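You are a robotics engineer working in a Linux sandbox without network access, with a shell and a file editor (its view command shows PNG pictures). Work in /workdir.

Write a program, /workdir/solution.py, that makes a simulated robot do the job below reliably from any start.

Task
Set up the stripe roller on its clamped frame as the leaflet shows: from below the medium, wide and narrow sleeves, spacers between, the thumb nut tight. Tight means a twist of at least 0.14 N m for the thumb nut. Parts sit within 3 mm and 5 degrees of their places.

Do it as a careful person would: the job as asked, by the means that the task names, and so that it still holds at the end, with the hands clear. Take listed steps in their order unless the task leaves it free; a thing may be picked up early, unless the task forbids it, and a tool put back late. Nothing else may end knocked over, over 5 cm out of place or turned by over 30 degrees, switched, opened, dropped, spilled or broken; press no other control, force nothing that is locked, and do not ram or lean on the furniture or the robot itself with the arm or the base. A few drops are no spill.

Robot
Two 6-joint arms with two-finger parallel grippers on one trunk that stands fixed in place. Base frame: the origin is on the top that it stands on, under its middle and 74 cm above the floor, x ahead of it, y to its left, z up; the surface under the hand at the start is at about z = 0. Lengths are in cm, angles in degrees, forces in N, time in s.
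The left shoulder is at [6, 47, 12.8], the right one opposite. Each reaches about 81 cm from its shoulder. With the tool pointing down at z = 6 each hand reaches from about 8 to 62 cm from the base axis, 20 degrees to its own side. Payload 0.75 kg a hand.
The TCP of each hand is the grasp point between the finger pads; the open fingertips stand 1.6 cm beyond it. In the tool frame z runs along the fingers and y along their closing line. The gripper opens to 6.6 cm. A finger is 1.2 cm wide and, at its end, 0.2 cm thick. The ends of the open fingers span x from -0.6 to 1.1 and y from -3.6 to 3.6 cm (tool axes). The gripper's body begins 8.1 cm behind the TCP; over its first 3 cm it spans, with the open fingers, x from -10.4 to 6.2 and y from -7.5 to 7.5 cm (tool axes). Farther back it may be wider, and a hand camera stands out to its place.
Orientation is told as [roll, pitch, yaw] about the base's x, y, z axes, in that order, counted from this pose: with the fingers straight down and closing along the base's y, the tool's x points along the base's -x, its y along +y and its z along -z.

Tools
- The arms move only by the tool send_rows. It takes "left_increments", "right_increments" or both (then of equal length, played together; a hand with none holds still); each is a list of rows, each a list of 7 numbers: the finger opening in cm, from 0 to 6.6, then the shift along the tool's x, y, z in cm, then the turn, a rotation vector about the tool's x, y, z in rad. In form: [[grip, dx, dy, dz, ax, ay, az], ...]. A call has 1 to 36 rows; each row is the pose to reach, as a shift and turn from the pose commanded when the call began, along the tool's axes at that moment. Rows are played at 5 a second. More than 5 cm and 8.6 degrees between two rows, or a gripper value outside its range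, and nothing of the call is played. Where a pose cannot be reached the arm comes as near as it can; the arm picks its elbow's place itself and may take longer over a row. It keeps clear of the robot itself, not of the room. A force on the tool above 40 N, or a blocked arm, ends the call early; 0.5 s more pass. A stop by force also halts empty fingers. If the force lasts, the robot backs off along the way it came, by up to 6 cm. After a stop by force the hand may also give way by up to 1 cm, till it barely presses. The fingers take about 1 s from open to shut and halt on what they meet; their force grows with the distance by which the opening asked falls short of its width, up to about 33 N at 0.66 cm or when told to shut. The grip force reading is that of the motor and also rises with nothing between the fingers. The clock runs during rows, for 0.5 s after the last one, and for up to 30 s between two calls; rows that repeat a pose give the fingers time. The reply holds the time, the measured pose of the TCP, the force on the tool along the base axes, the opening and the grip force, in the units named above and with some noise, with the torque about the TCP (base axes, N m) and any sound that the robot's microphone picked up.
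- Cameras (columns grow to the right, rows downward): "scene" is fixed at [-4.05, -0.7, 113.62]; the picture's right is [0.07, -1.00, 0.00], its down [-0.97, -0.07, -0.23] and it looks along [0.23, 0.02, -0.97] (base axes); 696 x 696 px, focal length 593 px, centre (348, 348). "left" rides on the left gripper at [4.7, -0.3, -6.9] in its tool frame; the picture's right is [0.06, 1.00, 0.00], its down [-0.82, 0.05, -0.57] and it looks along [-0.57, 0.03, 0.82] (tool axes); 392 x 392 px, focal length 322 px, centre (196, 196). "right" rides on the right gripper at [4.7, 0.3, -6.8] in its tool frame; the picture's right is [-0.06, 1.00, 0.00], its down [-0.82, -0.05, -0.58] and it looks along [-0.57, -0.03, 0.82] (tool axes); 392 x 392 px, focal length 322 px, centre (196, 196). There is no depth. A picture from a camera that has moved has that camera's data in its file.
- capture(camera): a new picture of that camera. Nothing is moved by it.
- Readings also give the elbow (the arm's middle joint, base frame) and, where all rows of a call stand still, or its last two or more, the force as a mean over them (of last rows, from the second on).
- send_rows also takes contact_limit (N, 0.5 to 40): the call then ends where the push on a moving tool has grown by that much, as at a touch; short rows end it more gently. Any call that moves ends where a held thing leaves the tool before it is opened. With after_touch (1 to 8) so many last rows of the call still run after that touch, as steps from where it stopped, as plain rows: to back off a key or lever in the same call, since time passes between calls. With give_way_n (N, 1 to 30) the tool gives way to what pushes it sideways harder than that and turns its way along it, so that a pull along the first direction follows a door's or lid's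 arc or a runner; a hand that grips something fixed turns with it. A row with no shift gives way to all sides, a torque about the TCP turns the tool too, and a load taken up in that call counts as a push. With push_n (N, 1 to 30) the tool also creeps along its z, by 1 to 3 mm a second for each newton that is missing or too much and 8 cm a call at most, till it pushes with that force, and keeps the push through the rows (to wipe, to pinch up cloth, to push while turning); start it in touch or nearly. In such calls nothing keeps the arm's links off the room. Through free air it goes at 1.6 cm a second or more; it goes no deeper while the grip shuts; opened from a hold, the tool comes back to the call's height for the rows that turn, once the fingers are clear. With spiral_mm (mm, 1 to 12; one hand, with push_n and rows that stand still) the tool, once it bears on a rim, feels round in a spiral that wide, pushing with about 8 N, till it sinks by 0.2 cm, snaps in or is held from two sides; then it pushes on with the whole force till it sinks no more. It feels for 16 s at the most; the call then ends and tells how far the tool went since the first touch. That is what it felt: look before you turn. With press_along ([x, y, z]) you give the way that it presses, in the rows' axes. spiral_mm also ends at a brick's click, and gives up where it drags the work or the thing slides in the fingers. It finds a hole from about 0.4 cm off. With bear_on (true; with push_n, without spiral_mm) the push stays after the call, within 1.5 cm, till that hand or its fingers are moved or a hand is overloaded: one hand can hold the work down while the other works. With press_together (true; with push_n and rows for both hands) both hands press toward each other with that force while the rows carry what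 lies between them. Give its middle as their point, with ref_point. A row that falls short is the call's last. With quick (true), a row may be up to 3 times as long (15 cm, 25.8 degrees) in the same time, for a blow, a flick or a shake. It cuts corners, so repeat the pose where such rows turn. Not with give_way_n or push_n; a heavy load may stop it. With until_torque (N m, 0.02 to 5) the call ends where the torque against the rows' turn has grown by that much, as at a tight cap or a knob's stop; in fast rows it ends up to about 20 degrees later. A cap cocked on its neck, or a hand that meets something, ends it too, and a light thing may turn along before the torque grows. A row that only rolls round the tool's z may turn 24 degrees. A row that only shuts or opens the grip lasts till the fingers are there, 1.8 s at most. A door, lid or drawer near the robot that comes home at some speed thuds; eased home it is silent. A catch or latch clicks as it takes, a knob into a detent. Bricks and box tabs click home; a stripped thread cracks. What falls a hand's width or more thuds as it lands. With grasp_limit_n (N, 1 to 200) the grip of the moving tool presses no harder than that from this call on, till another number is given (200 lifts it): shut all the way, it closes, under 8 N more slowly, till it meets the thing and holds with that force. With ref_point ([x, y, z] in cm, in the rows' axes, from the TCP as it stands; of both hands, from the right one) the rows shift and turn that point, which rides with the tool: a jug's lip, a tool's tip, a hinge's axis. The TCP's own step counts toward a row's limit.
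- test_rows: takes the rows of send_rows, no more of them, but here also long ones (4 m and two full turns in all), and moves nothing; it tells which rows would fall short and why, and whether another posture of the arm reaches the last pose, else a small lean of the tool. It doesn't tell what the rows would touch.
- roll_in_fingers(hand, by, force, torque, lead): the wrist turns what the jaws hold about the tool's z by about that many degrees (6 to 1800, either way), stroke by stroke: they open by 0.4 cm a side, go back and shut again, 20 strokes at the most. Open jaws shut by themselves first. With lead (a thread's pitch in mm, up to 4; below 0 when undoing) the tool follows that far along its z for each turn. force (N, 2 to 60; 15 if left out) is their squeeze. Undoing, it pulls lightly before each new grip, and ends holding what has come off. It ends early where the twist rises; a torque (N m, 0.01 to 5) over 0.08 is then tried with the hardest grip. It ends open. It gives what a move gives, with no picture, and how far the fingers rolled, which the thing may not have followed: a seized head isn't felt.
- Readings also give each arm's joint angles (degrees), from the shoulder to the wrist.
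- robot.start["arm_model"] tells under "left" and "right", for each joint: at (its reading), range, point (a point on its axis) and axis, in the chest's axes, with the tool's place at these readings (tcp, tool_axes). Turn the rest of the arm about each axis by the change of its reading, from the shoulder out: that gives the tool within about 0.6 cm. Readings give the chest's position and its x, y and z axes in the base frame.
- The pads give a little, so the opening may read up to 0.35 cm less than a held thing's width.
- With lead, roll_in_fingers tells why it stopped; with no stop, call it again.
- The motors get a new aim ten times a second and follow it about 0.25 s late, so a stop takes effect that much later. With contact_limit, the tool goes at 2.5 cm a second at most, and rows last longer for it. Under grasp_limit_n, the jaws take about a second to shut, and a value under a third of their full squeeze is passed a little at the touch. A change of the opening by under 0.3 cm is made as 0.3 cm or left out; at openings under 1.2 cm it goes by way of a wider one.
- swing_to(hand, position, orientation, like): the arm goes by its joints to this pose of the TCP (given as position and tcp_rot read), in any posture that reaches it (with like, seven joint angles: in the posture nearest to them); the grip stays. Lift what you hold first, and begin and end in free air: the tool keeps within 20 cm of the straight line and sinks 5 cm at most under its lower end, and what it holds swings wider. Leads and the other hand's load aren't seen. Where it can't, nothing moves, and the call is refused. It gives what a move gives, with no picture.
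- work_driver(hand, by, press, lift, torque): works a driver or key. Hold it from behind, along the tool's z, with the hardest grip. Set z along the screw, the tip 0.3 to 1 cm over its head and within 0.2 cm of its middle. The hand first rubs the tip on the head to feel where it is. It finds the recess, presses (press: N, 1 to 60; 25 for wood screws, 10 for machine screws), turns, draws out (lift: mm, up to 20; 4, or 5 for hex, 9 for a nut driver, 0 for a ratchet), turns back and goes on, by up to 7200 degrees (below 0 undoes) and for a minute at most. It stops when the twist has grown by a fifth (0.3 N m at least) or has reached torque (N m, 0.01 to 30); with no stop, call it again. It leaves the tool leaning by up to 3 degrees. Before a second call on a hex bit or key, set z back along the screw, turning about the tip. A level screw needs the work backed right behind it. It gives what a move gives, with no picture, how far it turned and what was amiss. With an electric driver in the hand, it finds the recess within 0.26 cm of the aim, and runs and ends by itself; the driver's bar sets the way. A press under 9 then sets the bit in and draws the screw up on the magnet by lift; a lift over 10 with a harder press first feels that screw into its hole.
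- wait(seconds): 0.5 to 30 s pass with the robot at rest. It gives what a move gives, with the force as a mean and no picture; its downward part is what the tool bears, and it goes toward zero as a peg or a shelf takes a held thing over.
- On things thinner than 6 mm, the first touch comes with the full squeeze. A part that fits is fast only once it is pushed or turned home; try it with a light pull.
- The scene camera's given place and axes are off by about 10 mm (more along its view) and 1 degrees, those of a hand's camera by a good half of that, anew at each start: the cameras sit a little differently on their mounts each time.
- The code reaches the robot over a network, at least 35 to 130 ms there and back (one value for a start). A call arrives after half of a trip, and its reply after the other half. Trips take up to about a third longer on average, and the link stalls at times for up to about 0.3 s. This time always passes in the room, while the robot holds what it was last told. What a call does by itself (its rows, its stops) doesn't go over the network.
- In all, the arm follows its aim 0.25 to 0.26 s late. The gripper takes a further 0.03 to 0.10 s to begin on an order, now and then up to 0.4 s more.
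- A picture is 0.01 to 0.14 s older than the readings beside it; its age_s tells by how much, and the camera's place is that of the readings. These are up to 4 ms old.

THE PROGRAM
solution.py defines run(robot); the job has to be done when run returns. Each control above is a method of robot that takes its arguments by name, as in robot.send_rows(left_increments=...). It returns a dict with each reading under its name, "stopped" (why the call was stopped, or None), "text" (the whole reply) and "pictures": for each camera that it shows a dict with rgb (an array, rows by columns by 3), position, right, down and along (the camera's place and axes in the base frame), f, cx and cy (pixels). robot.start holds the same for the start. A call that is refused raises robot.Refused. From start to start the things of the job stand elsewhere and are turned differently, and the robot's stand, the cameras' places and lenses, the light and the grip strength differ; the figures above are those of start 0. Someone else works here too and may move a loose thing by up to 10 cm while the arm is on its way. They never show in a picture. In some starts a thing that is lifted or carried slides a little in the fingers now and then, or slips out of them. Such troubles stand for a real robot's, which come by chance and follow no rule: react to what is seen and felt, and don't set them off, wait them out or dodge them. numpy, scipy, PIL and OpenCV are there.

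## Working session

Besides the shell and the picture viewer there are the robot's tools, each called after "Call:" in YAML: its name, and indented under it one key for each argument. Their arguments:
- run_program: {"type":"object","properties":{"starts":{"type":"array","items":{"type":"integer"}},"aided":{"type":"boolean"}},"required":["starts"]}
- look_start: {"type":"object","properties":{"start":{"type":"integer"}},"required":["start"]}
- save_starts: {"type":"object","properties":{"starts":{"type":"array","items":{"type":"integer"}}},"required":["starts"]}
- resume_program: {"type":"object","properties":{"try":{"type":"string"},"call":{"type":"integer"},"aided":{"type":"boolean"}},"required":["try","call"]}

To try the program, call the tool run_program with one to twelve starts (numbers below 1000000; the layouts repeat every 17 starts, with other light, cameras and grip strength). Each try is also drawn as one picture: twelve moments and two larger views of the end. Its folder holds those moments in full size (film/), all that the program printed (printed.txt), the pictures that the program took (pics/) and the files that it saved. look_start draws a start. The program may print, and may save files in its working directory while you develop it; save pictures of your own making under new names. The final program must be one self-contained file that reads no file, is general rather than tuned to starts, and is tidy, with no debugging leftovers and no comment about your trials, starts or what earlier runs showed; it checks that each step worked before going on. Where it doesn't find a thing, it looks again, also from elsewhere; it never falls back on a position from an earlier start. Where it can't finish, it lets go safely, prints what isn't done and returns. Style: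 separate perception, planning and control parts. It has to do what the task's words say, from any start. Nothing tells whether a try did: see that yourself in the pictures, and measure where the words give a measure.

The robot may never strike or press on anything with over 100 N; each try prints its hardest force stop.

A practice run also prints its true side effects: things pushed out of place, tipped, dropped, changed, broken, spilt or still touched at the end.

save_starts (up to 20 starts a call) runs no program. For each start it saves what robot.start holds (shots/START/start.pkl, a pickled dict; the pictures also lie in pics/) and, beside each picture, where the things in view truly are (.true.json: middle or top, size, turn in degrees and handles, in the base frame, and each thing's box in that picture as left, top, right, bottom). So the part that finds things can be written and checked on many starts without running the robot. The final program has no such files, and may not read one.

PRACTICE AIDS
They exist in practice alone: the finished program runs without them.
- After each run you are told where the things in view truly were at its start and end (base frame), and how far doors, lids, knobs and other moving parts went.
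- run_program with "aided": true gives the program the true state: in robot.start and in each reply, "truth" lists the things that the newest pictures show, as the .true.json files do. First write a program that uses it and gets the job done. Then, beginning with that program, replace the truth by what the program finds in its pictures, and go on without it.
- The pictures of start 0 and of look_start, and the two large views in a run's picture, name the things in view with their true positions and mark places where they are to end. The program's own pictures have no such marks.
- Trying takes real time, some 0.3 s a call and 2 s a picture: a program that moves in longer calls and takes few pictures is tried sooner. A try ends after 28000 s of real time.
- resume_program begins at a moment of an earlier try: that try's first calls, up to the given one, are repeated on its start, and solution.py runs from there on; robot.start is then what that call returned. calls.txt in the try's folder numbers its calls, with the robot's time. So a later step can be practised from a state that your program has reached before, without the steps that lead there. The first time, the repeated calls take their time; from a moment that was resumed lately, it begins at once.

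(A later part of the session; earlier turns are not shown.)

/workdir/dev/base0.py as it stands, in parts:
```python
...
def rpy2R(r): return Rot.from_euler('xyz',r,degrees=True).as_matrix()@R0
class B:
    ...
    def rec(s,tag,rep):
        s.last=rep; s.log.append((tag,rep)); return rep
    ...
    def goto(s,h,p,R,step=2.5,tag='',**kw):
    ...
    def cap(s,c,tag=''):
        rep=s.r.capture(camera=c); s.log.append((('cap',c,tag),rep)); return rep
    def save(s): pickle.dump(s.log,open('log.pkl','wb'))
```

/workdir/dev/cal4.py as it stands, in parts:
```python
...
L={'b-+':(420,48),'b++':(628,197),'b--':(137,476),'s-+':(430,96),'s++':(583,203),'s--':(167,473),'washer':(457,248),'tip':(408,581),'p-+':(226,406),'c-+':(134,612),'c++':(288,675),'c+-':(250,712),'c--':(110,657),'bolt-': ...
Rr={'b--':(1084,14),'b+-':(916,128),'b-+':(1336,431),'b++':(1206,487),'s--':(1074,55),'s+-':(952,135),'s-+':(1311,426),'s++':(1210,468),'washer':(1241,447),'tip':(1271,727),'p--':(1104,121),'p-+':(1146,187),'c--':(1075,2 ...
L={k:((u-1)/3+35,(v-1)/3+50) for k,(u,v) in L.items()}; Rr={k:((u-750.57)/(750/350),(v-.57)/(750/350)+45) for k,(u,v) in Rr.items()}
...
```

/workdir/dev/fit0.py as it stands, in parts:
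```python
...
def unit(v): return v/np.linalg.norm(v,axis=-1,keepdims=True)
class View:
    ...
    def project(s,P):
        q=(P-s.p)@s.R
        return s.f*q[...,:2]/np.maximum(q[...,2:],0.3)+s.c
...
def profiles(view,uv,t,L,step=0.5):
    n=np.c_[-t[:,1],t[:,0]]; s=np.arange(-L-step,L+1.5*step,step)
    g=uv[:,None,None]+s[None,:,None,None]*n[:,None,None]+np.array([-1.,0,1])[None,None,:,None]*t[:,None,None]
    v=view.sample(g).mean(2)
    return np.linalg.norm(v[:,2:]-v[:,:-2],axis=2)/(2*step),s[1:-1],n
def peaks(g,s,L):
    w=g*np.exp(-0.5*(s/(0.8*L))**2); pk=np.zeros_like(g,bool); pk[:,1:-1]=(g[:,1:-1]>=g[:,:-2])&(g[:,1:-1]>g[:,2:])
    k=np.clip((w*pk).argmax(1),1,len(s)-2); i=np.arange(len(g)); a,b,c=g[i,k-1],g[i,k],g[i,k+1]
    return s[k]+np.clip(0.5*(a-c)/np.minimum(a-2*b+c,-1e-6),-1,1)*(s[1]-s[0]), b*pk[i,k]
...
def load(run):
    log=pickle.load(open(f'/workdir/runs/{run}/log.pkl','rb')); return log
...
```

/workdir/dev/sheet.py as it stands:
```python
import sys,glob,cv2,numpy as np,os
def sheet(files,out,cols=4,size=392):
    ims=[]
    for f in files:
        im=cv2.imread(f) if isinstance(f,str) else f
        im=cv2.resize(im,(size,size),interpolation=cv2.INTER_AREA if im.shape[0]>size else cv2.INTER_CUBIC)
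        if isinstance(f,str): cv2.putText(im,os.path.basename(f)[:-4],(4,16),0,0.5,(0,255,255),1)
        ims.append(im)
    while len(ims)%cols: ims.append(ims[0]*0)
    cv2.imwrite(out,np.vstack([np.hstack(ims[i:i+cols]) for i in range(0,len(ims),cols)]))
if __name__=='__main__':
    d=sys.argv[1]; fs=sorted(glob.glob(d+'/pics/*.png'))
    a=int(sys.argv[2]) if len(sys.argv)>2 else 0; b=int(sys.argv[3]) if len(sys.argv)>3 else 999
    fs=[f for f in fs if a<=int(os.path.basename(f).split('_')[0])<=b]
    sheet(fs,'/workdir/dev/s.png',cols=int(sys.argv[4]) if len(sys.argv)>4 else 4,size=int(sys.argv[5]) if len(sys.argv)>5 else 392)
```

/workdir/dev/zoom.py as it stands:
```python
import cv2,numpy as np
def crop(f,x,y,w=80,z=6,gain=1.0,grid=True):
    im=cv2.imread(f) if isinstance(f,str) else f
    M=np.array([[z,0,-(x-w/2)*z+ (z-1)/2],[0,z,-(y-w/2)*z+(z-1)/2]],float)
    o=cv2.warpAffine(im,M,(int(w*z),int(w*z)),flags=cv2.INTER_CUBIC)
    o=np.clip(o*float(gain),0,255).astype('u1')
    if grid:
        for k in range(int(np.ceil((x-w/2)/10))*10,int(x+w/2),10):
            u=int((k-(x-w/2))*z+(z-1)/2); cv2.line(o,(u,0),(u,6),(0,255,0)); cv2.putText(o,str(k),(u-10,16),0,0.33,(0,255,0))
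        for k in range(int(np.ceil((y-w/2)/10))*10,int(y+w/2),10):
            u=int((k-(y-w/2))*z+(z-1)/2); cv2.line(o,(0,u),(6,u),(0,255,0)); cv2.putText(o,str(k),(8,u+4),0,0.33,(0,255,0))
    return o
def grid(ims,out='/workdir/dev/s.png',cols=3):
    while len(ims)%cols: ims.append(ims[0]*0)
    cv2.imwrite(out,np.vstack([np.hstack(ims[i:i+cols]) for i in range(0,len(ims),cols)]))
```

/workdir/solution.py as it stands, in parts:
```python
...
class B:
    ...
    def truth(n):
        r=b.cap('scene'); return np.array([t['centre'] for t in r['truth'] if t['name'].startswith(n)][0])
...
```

View /workdir/dev/s.png

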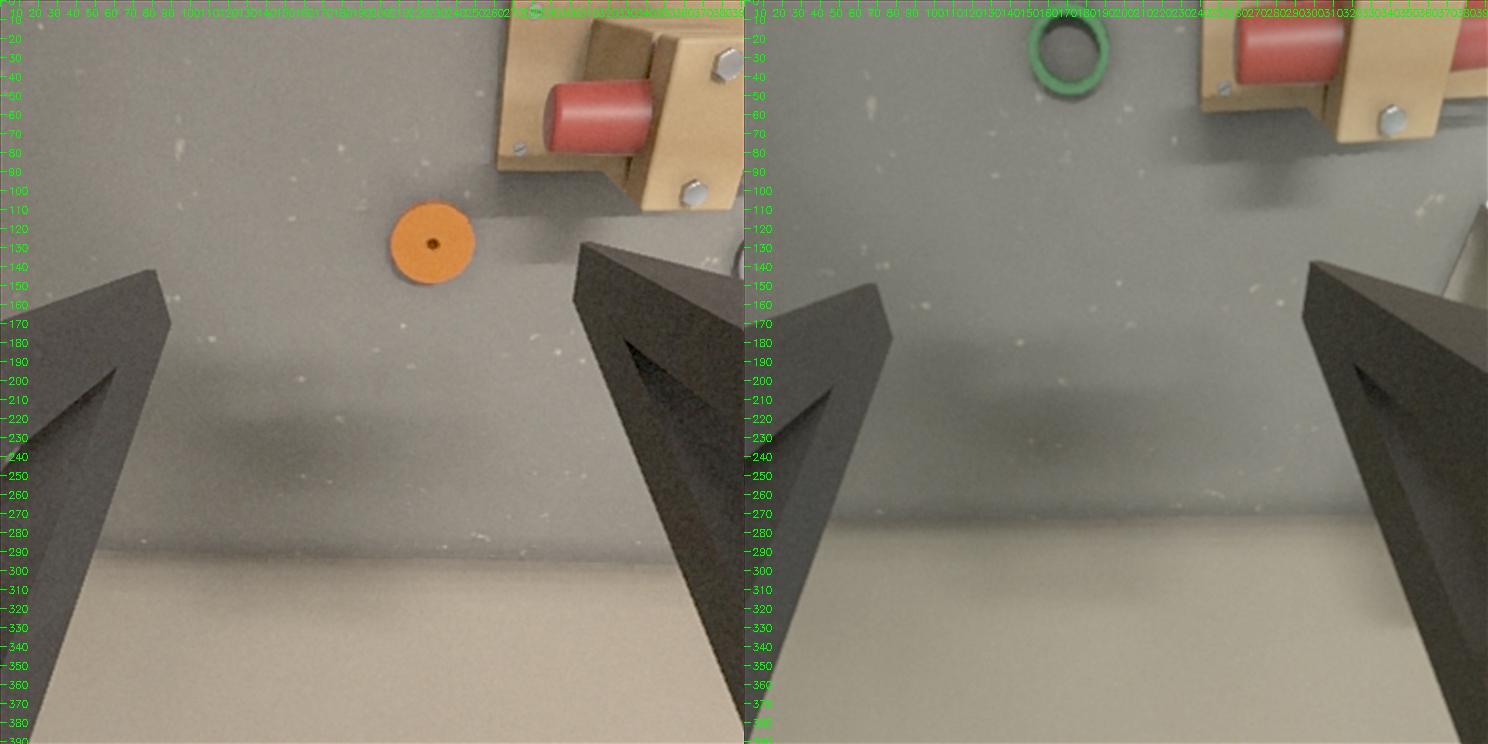

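```bash
cd /workdir/dev; sed -i "s/'oB':(781,111)/'oA':(781,111)/" cal4.py; python3 cal4.py; cat > cal5.py <<'E'
from fit1 import *
from zoom import *
np.set_printoptions(precision=3,suppress=True,linewidth=200)
R0=np.diag([-1.,1,-1])
Vs=[]
for i in range(17):
    s=pickle.load(open(f'../shots/{i}/start.pkl','rb'))
    for h in('left','right'):
        v=View(s['pictures'][h]); Rt=Rot.from_euler('xyz',s[h+'_tcp_rot'],degrees=True).as_matrix()@R0
        v.p0=(v.p-s[h+'_position'])@Rt; v.R0=Rt.T@v.R; v.h=h; v.w=s[h+'_grip_width']; Vs.append(v)
print(np.array([np.r_[v.p0,v.R0[:,2],v.R0[:,0],v.f] for v in Vs[:8]]))
# params: tip half width a, tip x offset, slope far, slope near, tip thickness, outer slope y
g0=np.array([.6,.6,.2,.2,.2,.45,0.])
def segs(g,w):
    S=[]
    for s in(-1,1):
        y=w/2
        n=np.array([g[0],s*y,1.6]); f=np.array([-g[1],s*y,1.6]); o=np.array([g[0],s*(y+g[4]),1.6])
        S+=[(n,f,8),(f,f+np.array([-g[2],s*g[6],-1])*5.5,50),(o,o+np.array([g[3],s*g[5],-1])*2.2,30),(n,n+np.array([g[3],s*g[6],-1])*2.5,30)]
    return np.vstack([a+(b-a)*((np.arange(n)+1)/(n+1))[:,None] for a,b,n in S]),np.vstack([np.tile(unit(b-a),(n,1)) for a,b,n in S])
def setc(v,x): v.p=v.p0+x[:3]; v.R=Rot.from_rotvec(x[3:]).as_matrix()@v.R0
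X=np.zeros((len(Vs),6)); g=g0.copy()
# shape from clicked picture
v=Vs[1]; clicks=[(0,(85.5,155)),(0,(81.5,142)),(1,(89,171)),(1,(15,391)),(2,(0,168)),(2,(76,142)),(4,(305,128)),(4,(301,158)),(5,(302,160)),(5,(390,380)),(6,(391,146)),(6,(310,128)),(7,(391,173)),(7,(306,128))]
idx=np.cumsum([0,8,50,30,30,8,50,30])
def r1(x):
    setc(v,x[:6]); P,T=segs(x[6:],v.w); r=[]
    for k,u in clicks:
        a,b=v.project(P[idx[k]]),v.project(P[idx[k]+5]); t=unit(b-a); r.append((u-a)@[-t[1],t[0]])
    return np.r_[r,x[:3]/.4,x[3:6]/.008,(x[6:]-g0)/[.1,.1,.3,.3,.05,.3,.01]]
s=least_squares(r1,np.r_[np.zeros(6),g0]); print(s.x,np.abs(s.fun).max()); g=s.x[6:]
def tens(view):
    gx=cv2.Sobel(view.ch,cv2.CV_32F,1,0)/8; gy=cv2.Sobel(view.ch,cv2.CV_32F,0,1)/8
    a,b,c=(gx*gx).sum(2),(gx*gy).sum(2),(gy*gy).sum(2); m=a+c+0.2**2
    return cv2.GaussianBlur(np.dstack([(a-c)/m,2*b/m]),(0,0),1.5)
for i,v in enumerate(Vs):
    T=tens(v); P,Tn=segs(g,v.w); best=(-9,0)
    gr=np.stack(np.meshgrid(*[np.arange(-1.0,1.01,.08)]*3),-1).reshape(-1,3); setc(v,np.zeros(6))
    t=unit(v.project(P+.01*Tn)-v.project(P)); o=np.c_[t[:,1]**2-t[:,0]**2,-2*t[:,0]*t[:,1]]
    uv=v.project(P[None]-gr[:,None]).astype('f4'); sc=(cv2.remap(T,uv,None,cv2.INTER_LINEAR)*o).sum((1,2)); X[i,:3]=gr[sc.argmax()]
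for L in(5,4,3,2,2,1.5):
    D=[]
    for v,x in zip(Vs,X):
        setc(v,x); P,Tn=segs(g,v.w); uv=v.project(P); t=unit(v.project(P+.01*Tn)-uv); gg,ss,n=profiles(v,uv,t,L); off,st=peaks(gg,ss,L)
        D.append((uv+off[:,None]*n,n,np.clip((st-.05)/.25,0,1)*((uv>3)&(uv<388)).all(1)))
    for it in range(3):
        N=6*len(Vs)+7; H=np.diag(np.r_[np.tile([1/.5**2]*3+[1/.008**2]*3,len(Vs)),1/np.array([.1,.1,.3,.3,.05,.3,.02])**2]); b=H@np.r_[X.ravel(),g-g0]; Q=[]
        for i,(v,(tg,n,w)) in enumerate(zip(Vs,D)):
            def res(z): setc(v,z[:6]); return ((v.project(segs(z[6:],v.w)[0])-tg)*n).sum(1)
            z=np.r_[X[i],g]; r=res(z); J=np.column_stack([(res(z+1e-5*e)-r)/1e-5 for e in np.eye(13)]); ww=w/(1+(r/(.25*L))**2)
            ii=np.r_[6*i:6*i+6,N-7:N]; H[np.ix_(ii,ii)]+=J.T@(J*ww[:,None]); b[ii]+=J.T@(ww*r); Q.append(((w*(abs(r)<.8)).mean(),np.sqrt((ww*r*r).sum()/ww.sum())))
        d=np.linalg.solve(H,b); X-=d[:-7].reshape(-1,6); g=g-d[-7:]
print(g); print(np.c_[X[:,:3],np.degrees(X[:,3:]),Q][:12]); print(X[:,:3].mean(0),X[:,:3].std(0),np.degrees(X[:,3:].mean(0)),np.degrees(X[:,3:].std(0)),np.min(Q,0),np.max(Q,0))
E
python3 cal5.py
```

```text
0.4155375577927667 4.391021601502473
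{'ox': 30.4, 'oy': -1.94, 'bw': 4.48, 'y0': 4.0, 'y1': -21.99, 'bh': 1.66, 'sw': 3.33, 's0': 2.83, 's1': -20.9, 'wz': 4.27, 'tip': 18.86, 'pw': 2.88, 'p0': -14.56, 'p1': -17.92, 'cw': 2.98, 'cz': 13.29, 'bo': 2.2, 'boz': 13.65, 'wy': -4.99, 'wz0': 2.29, 'hz': 11.15, 'hy0': -8.77, 'hy1': -21.38}
[ 0.55  0.45 -0.01] [-0.71  3.58  5.12] [ 0.25 -0.49  0.95] [-2.13  0.41  2.49]
[44.72 -0.07  0.  ]
[64.09  1.76  0.  ]
[[  4.734  -0.282  -6.94   -0.574   0.031   0.819   0.058   0.998   0.002 322.2  ]
 [  4.667   0.299  -6.791  -0.574  -0.038   0.818  -0.061   0.998   0.004 322.2  ]
 [  4.699  -0.284  -6.95   -0.575   0.035   0.817   0.061   0.998   0.    322.2  ]
 [  4.733   0.237  -6.806  -0.574  -0.034   0.818  -0.059   0.998   0.    322.2  ]
 [  4.734  -0.318  -6.96   -0.574   0.034   0.818   0.058   0.998  -0.001 322.2  ]
 [  4.681   0.322  -6.758  -0.573  -0.035   0.819  -0.061   0.998  -0.    322.2  ]
 [  4.716  -0.312  -6.971  -0.574   0.033   0.818   0.057   0.998  -0.    322.2  ]
 [  4.726   0.295  -6.81   -0.574  -0.036   0.818  -0.062   0.998   0.001 322.2  ]]
[-0.173  0.028 -0.376 -0.007 -0.001  0.003  0.5    0.489  0.168  0.255  0.182  0.298  0.001] 1.111769713321325
[0.639 0.367 0.31  0.208 0.138 0.417 0.074]
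[[-0.468  0.52   0.549 -0.216 -0.296 -0.294  0.731  0.172]
 [-0.071  0.138 -0.392  0.096  0.003  0.418  0.886  0.092]
 [-0.412  0.082  1.072  0.334  0.015 -0.52   0.69   0.226]
 [-0.519  0.142 -0.514  0.55  -0.492  0.478  0.926  0.117]
 [-0.48   0.257  0.521 -0.185  0.567  0.359  0.831  0.164]
 [-0.843 -0.271 -0.994 -0.045 -0.331 -0.762  0.565  0.179]
 [ 0.12   0.412  0.474  0.003  0.005 -0.248  0.749  0.148]
 [-0.01   0.29  -0.058 -0.218 -0.08  -0.457  0.851  0.106]
 [ 0.199 -0.15   0.308  0.126  0.358  0.028  0.9    0.147]
 [-0.09   0.187 -0.001  0.194 -0.013 -0.33   0.874  0.104]
 [-0.15   0.073  0.122 -0.245 -0.087  0.375  0.829  0.122]
 [-0.475 -0.071 -0.22   0.411  0.41   1.127  0.888  0.141]]
[-0.199  0.061 -0.088] [0.379 0.329 0.514] [-0.006 -0.035 -0.033] [0.299 0.343 0.38 ] [0.565 0.092] [0.926 0.226]
```

```bash
cd /workdir; cat dev/base0.py > solution.py; cat >> solution.py <<'E'
def run(robot):
    b=B(robot)
    def look(h,c,az,tilt,dist,tag):
        R=rpy2R([0,-tilt,az]); cam=np.array([4.7,0,-6.9]); al=np.array([-.57,0,.82])
        p=np.array(c)-R@(cam+al*dist)
        b.goto(h,p,R,tag=tag); b.goto(h,p,R); b.cap(h,tag)
    def grip(w):
        b.grip={'left':w,'right':w}
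        b.rec(('grip',w),robot.send_rows(left_increments=[[w,0,0,0,0,0,0]]*7,right_increments=[[w,0,0,0,0,0,0]]*7)); print(w,b.last['left_grip_width'],b.last['right_grip_width'],b.last['left_finger_force'])
    for w in (6.6,5.5,4,2.5,1.3,0,6.6):
        grip(w); b.cap('left',w); b.cap('right',w)
    b.goto('left',[22,25,34],rpy2R([0,-30,-70]))
    b.goto('right',[20,-12,26],rpy2R([0,0,0]))
    look('left',[22,-12,36],-90,55,34,'side')
    look('left',[20,-12,27],-90,55,20,'side')
    look('left',[22,-12,36],-90,55,34,'side')
    b.goto('right',[20,-12,26],rpy2R([0,0,90]))
    b.cap('left'); 
    b.goto('right',[20,-12,26],rpy2R([0,0,45]))
    b.goto('right',[20,-12,26],rpy2R([0,0,-60]))
    b.goto('right',[20,-12,26],rpy2R([0,0,-90]))
    b.cap('left'); 
    look('left',[20,-12,27],-90,55,20,'side')
    b.save()
E
```

```text
(no output)
```

Call:
run_program:
  starts: [0]

```text
start 0: the program ran to its end; ended at 47 s after 41 calls; force stops 0; side effects: none; picture: runs/006_start0/film.png
truly, at the start (base frame, cm): grey end cap middle [40.5, -6.0, 1.1], turned -124.0 degrees; orange end cap middle [39.2, -27.5, 1.1], turned -131.0 degrees; core tube middle [14.9, -20.5, 6.0], turned -80.0 degrees; medium roller sleeve middle [21.6, 13.5, 1.3], turned -122.0 degrees; blue spacer middle [22.4, -22.5, 1.2], turned 130.0 degrees; wide roller sleeve middle [33.5, 20.6, 2.1], turned 56.0 degrees; green spacer middle [19.4, -30.0, 0.7], turned -73.0 degrees; narrow roller sleeve middle [30.0, 32.1, 0.7], turned -69.0 degrees; thumb nut middle [35.5, 10.9, 0.8], turned 143.0 degrees; leaflet middle [51.8, 21.4, 13.3], turned -85.0 degrees; red tester pot middle [22.5, 70.0, 1.5], turned -85.0 degrees; right window middle [76.2, 55.3, 53.7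], turned to 0.0 degrees (shut 0.0, open 40.0)
truly, at the end (base frame, cm): grey end cap middle [40.5, -6.0, 1.1], turned -124.0 degrees; orange end cap middle [39.2, -27.5, 1.1], turned -131.0 degrees; core tube middle [14.9, -20.5, 6.0], turned -80.0 degrees; medium roller sleeve middle [21.6, 13.5, 1.3], turned -122.0 degrees; blue spacer middle [22.4, -22.5, 1.2], turned 130.0 degrees; wide roller sleeve middle [33.5, 20.6, 2.1], turned 56.0 degrees; green spacer middle [19.4, -30.0, 0.7], turned -73.0 degrees; leaflet middle [51.8, 21.4, 13.3], turned -85.0 degrees
truly, parts that move: right window turns from 0 (shut) to 40 (open) degrees: 0 at the start, 0 to 0 on the way, 0 at the end
6.6 6.6 6.6 0.0
5.5 5.52 5.52 0.0
4 4.0 4.0 0.1
2.5 2.48 2.48 0.0
1.3 1.28 1.28 0.0
0 0.0 0.0 25.3
6.6 6.6 6.6 0.1
left  n 13 t 20.9 err [ 0.09  0.08 -0.37] [ 0.8 -0.4  0.6] F [1.6, -0.2, 1.9] None [] 1.0
right  n 9 t 23.3 err [-0.01 -0.33 -0.14] [-0.6  0.1  0. ] F [-1.2, -1.5, -1.9] None [] 0.9
left side n 6 t 25.1 err [-0.05  0.25  0.15] [ 0.4 -0.3  0.3] F [-0.2, 0.9, 0.7] None [] 0.8
left  n 1 t 26.0 err [-0.03 -0.1   0.19] [-0.4 -0.1 -0.1] F [-0.4, -0.1, 0.2] None [] 0.3
left side n 7 t 28.1 err [-0.19  0.19 -0.58] [ 0.8  0.1 -0.7] F [-0.6, 2.4, -0.7] None [] 0.7
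left  n 1 t 28.9 err [ 0.07 -0.16  0.09] [-0.   0.2 -0. ] F [0.4, 1.9, -0.4] None [] 0.3
left side n 7 t 31.1 err [-0.39 -0.18 -0.58] [-0.   0.6  0.2] F [-0.5, -0.9, -1.2] None [] 0.9
left  n 1 t 31.9 err [-0.12  0.2   0.15] [-0.1  0.  -0.1] F [-1.0, 0.1, -0.2] None [] 0.4
right  n 16 t 35.9 err [ 0.06  0.09 -0.08] [-0.1 -0.3 -0.8] F [-1.6, -1.5, -1.0] None [] 1.5
right  n 8 t 38.2 err [ 0.    0.17 -0.1 ] [-0.2  0.1  1.2] F [0.6, 0.7, 0.4] None [] 0.7
right  n 18 t 42.5 err [-0.04  0.24 -0.1 ] [0.  0.1 0.4] F [0.2, 2.3, 1.9] None [] 1.5
right  n 6 t 44.3 err [ 0.02  0.12 -0.14] [-0.1 -0.1 -0.2] F [1.4, 2.5, 1.3] None [] 0.7
left side n 7 t 46.5 err [0.39 0.21 0.08] [ 0.2 -0.5 -0.2] F [-0.8, 2.2, -0.4] None [] 0.7
left  n 1 t 47.3 err [ 0.02 -0.13  0.07] [ 0.  -0.2  0.3] F [-1.0, 1.1, -0.4] None [] 0.3
```

```bash
cd /workdir/dev; python3 -c "
from zoom import *
import glob
fs=sorted(glob.glob('../runs/006_start0/pics/*_left.png'))[-6:]; print(fs)
grid([crop((255*(cv2.imread(f)/255.)**0.55).astype('u1'),196,196,w=392,z=1.35,grid=False) for f in [fs[i] for i in (0,1,3,4,5)]+[sorted(glob.glob('../runs/006_start0/pics/*_left.png'))[4]]],cols=3)
"
```

```text
['../runs/006_start0/pics/030_left.png', '../runs/006_start0/pics/034_left.png', '../runs/006_start0/pics/037_left.png', '../runs/006_start0/pics/040_left.png', '../runs/006_start0/pics/045_left.png', '../runs/006_start0/pics/048_left.png']
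```

View /workdir/dev/s.png

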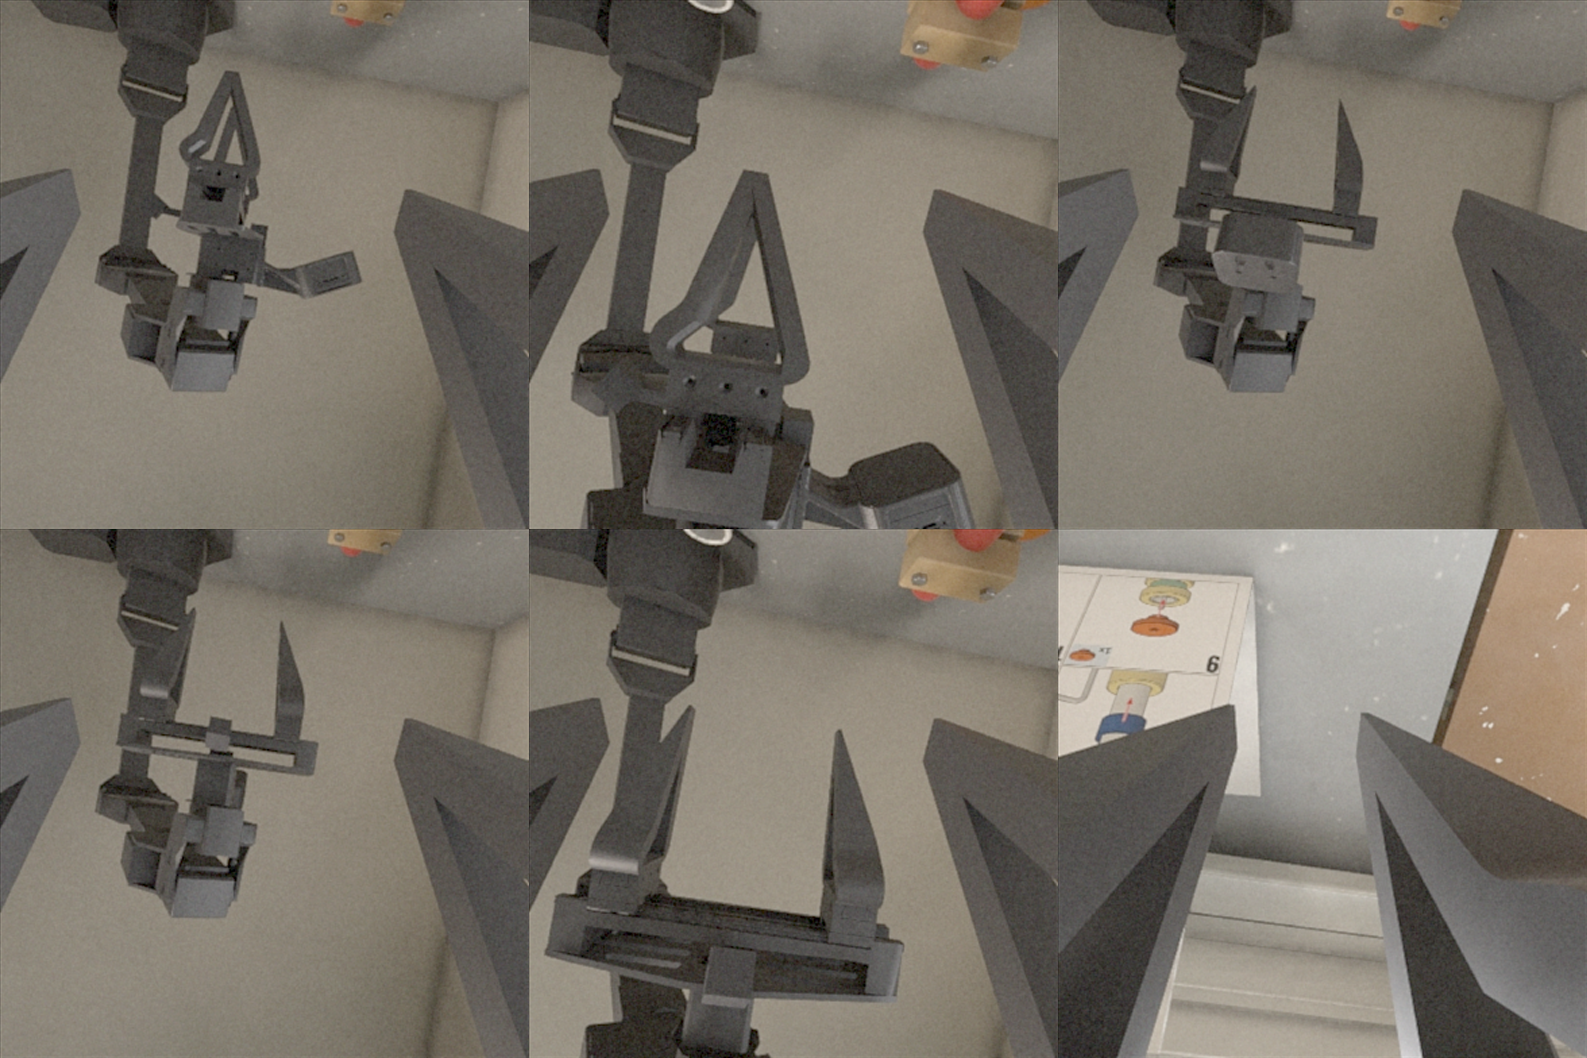

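```bash
cd /workdir/dev; python3 - <<'E'
s=open('cal5.py').read()
s=s.replace("print(np.array([np.r_[v.p0","""for tag,rep in load('006_start0'):
    if tag[0]=='grip': last=rep
    if tag[0]=='cap' and isinstance(tag[2],(int,float)) and tag[2]>2:
        h=tag[1]; v=View(rep['pictures'][h]); Rt=Rot.from_euler('xyz',last[h+'_tcp_rot'],degrees=True).as_matrix()@R0
        v.p0=(v.p-last[h+'_position'])@Rt; v.R0=Rt.T@v.R; v.h=h; v.w=last[h+'_grip_width']; Vs.append(v)
own=list(range(34))+[0 if v.h=='left' else 1 for v in Vs[34:]]
for v,o in zip(Vs,own): v.p0,v.R0=Vs[o].p0,Vs[o].R0
0 and print(np.array([np.r_[v.p0""")
s=s.replace("g=s.x[6:]","g=np.array([0.639,0.367,0.31,0.208,0.138,0.417,0.074]); g0=g.copy()")
s=s.replace("    D=[]\n","    D=[]; X=X[own]\n").replace("z=np.r_[X[i],g]","i=own[i]; z=np.r_[X[i],g]").replace("[.1,.1,.3,.3,.05,.3,.02]","[.5,.5,.3,.3,.1,.3,.1]")
s=s.replace("print(g); print(np.c_[X[:,:3],np.degrees(X[:,3:]),Q][:12])","print(g); print(np.c_[X[:,:3],np.degrees(X[:,3:]),Q][[0,1,34,35,36,37,38,39,40,41]]); X=X[:34]")
open('cal5.py','w').write(s)
E
python3 cal5.py
```

```text
[-0.173  0.028 -0.376 -0.007 -0.001  0.003  0.5    0.489  0.168  0.255  0.182  0.298  0.001] 1.111769713321325
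[0.842 0.164 0.367 0.192 0.134 0.469 0.103]
[[-0.27   0.525  0.546 -0.199 -0.265 -0.296  0.722  0.165]
 [ 0.13   0.186 -0.395  0.326  0.008  0.529  0.887  0.104]
 [ 0.     0.     0.     0.     0.     0.     0.718  0.162]
 [ 0.     0.     0.     0.     0.     0.     0.878  0.107]
 [ 0.     0.     0.     0.     0.     0.     0.792  0.26 ]
 [ 0.     0.     0.     0.     0.     0.     0.897  0.279]
 [ 0.     0.     0.     0.     0.     0.     0.843  0.193]
 [ 0.     0.     0.     0.     0.     0.     0.875  0.16 ]
 [ 0.     0.     0.     0.     0.     0.     0.824  0.21 ]
 [ 0.     0.     0.     0.     0.     0.     0.842  0.233]]
[-0.012  0.079 -0.056] [0.409 0.359 0.471] [ 0.026 -0.006  0.01 ] [0.299 0.346 0.387] [0.613 0.096] [0.899 0.279]
```

```bash
cd /workdir/dev; cat > col.py <<'E'
import pickle,json,numpy as np,cv2,collections
from zoom import grid
np.set_printoptions(precision=2,suppress=True,linewidth=200)
D=collections.defaultdict(list); crops=collections.defaultdict(list)
for i in range(17):
    s=pickle.load(open(f'../shots/{i}/start.pkl','rb'))
    for cam in('scene','left','right'):
        rgb=s['pictures'][cam]['rgb']; f=cv2.GaussianBlur(rgb.astype('f4'),(0,0),.8)
        sat=1-f.min(2)/(f.max(2)+1); m=(sat<.3)&(f.max(2)>50)&(f.max(2)<220); wb=np.median(f[m]/f[m].mean(1,keepdims=True),0)
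        hsv=cv2.cvtColor((f/wb/255).astype('f4'),cv2.COLOR_RGB2HSV)
        for t in json.load(open(f'../shots/{i}/pics/000_{cam}.true.json'))['things']:
            k=t['name'].split()[0]; l,tp,r,b=t['box']
            if cam=='scene' and k in('grey','thumb','green','core'): crops[k].append(cv2.resize(cv2.getRectSubPix(rgb[...,::-1].copy(),(46,46),((l+r)/2,(tp+b)/2)),(92,92),interpolation=cv2.INTER_CUBIC))
            if k in('orange','medium','blue','green') and r-l>20 and b-tp>20:
                x=hsv[tp:b,l:r].reshape(-1,3); x=x[x[:,1]>=np.percentile(x[:,1],75)]; D[k,cam=='scene'].append(np.median(x,0))
        if cam=='scene':
            D['wb',1].append(wb)
            sub=hsv[200:450,250:550].reshape(-1,3); w=sub[(sub[:,1]>.4)&(sub[:,0]>26)&(sub[:,0]<40)]; D['wood',1].append(np.median(w,0)); w=sub[(sub[:,1]>.5)&((sub[:,0]>340)|(sub[:,0]<10))].copy(); w[:,0]=(w[:,0]+180)%360-180; D['red',1].append(np.median(w,0))
for k,v in D.items(): print(k,len(v),np.min(v,0),np.median(v,0),np.max(v,0))
cv2.imwrite('s.png',np.vstack([np.hstack((v+[v[0]*0]*17)[:17]) for v in crops.values()]))
E
python3 col.py
```

```text
Traceback (most recent call last):
  File "/workdir/dev/col.py", line 12, in <module>
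    k=t['name'].split()[0]; l,tp,r,b=t['box']
                                     ~^^^^^^^
KeyError: 'box'
```

View /workdir/dev/s.png

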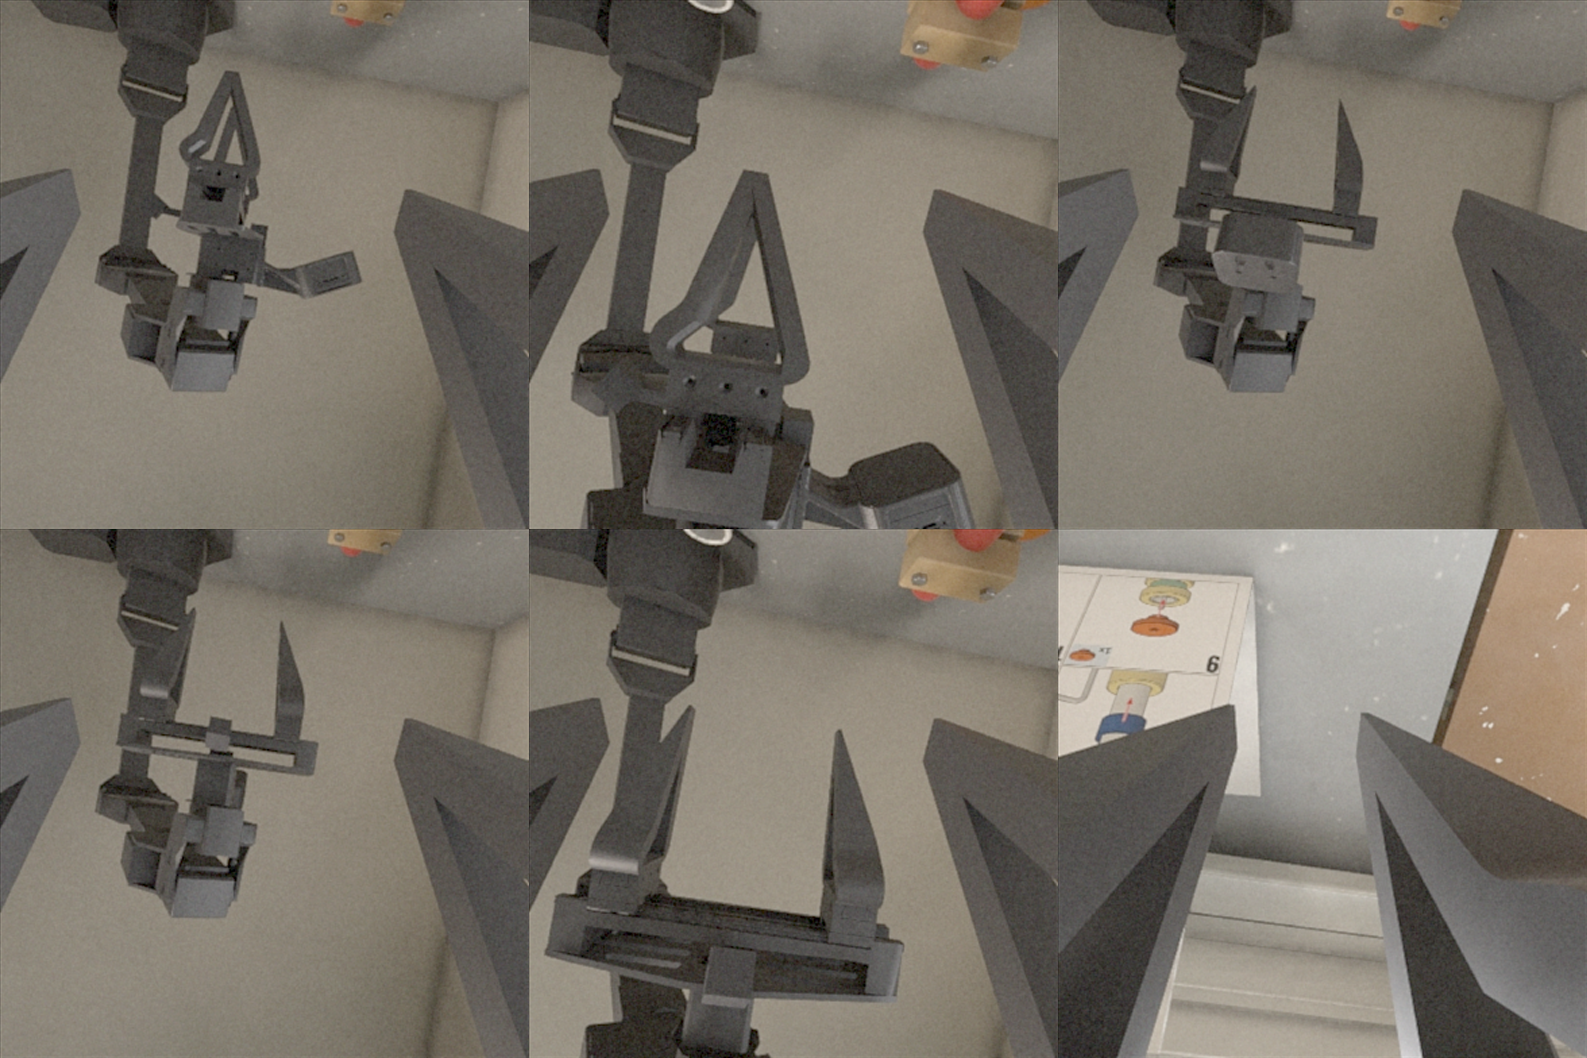

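```bash
cd /workdir/dev; sed -i "s/l,tp,r,b=t\['box'\]/l,tp,r,b=t.get('box',[0,0,0,0])/" col.py; python3 col.py
```

```text
('orange', True) 15 [23.16  0.74  0.5 ] [24.1   0.84  0.63] [25.35  0.91  0.86]
('medium', True) 17 [43.68  0.54  0.38] [46.63  0.68  0.58] [52.75  0.73  0.78]
('blue', True) 15 [218.98   0.47   0.21] [219.47   0.6    0.33] [221.36   0.65   0.58]
('green', True) 12 [129.11   0.4    0.2 ] [134.6    0.44   0.27] [136.59   0.47   0.33]
('wb', 1) 17 [1.01 1.   0.85] [1.08 1.01 0.9 ] [1.14 1.03 0.96]
('wood', 1) 17 [31.49  0.45  0.37] [32.4   0.46  0.48] [33.51  0.49  0.6 ]
('red', 1) 17 [2.68 0.65 0.4 ] [3.42 0.68 0.47] [4.16 0.72 0.6 ]
('orange', False) 7 [22.44  0.75  0.6 ] [23.41  0.8   0.65] [25.05  0.85  0.85]
('green', False) 3 [134.97   0.46   0.29] [136.65   0.47   0.31] [136.67   0.48   0.34]
('blue', False) 2 [218.8    0.61   0.43] [219.26   0.63   0.46] [219.72   0.65   0.5 ]
```

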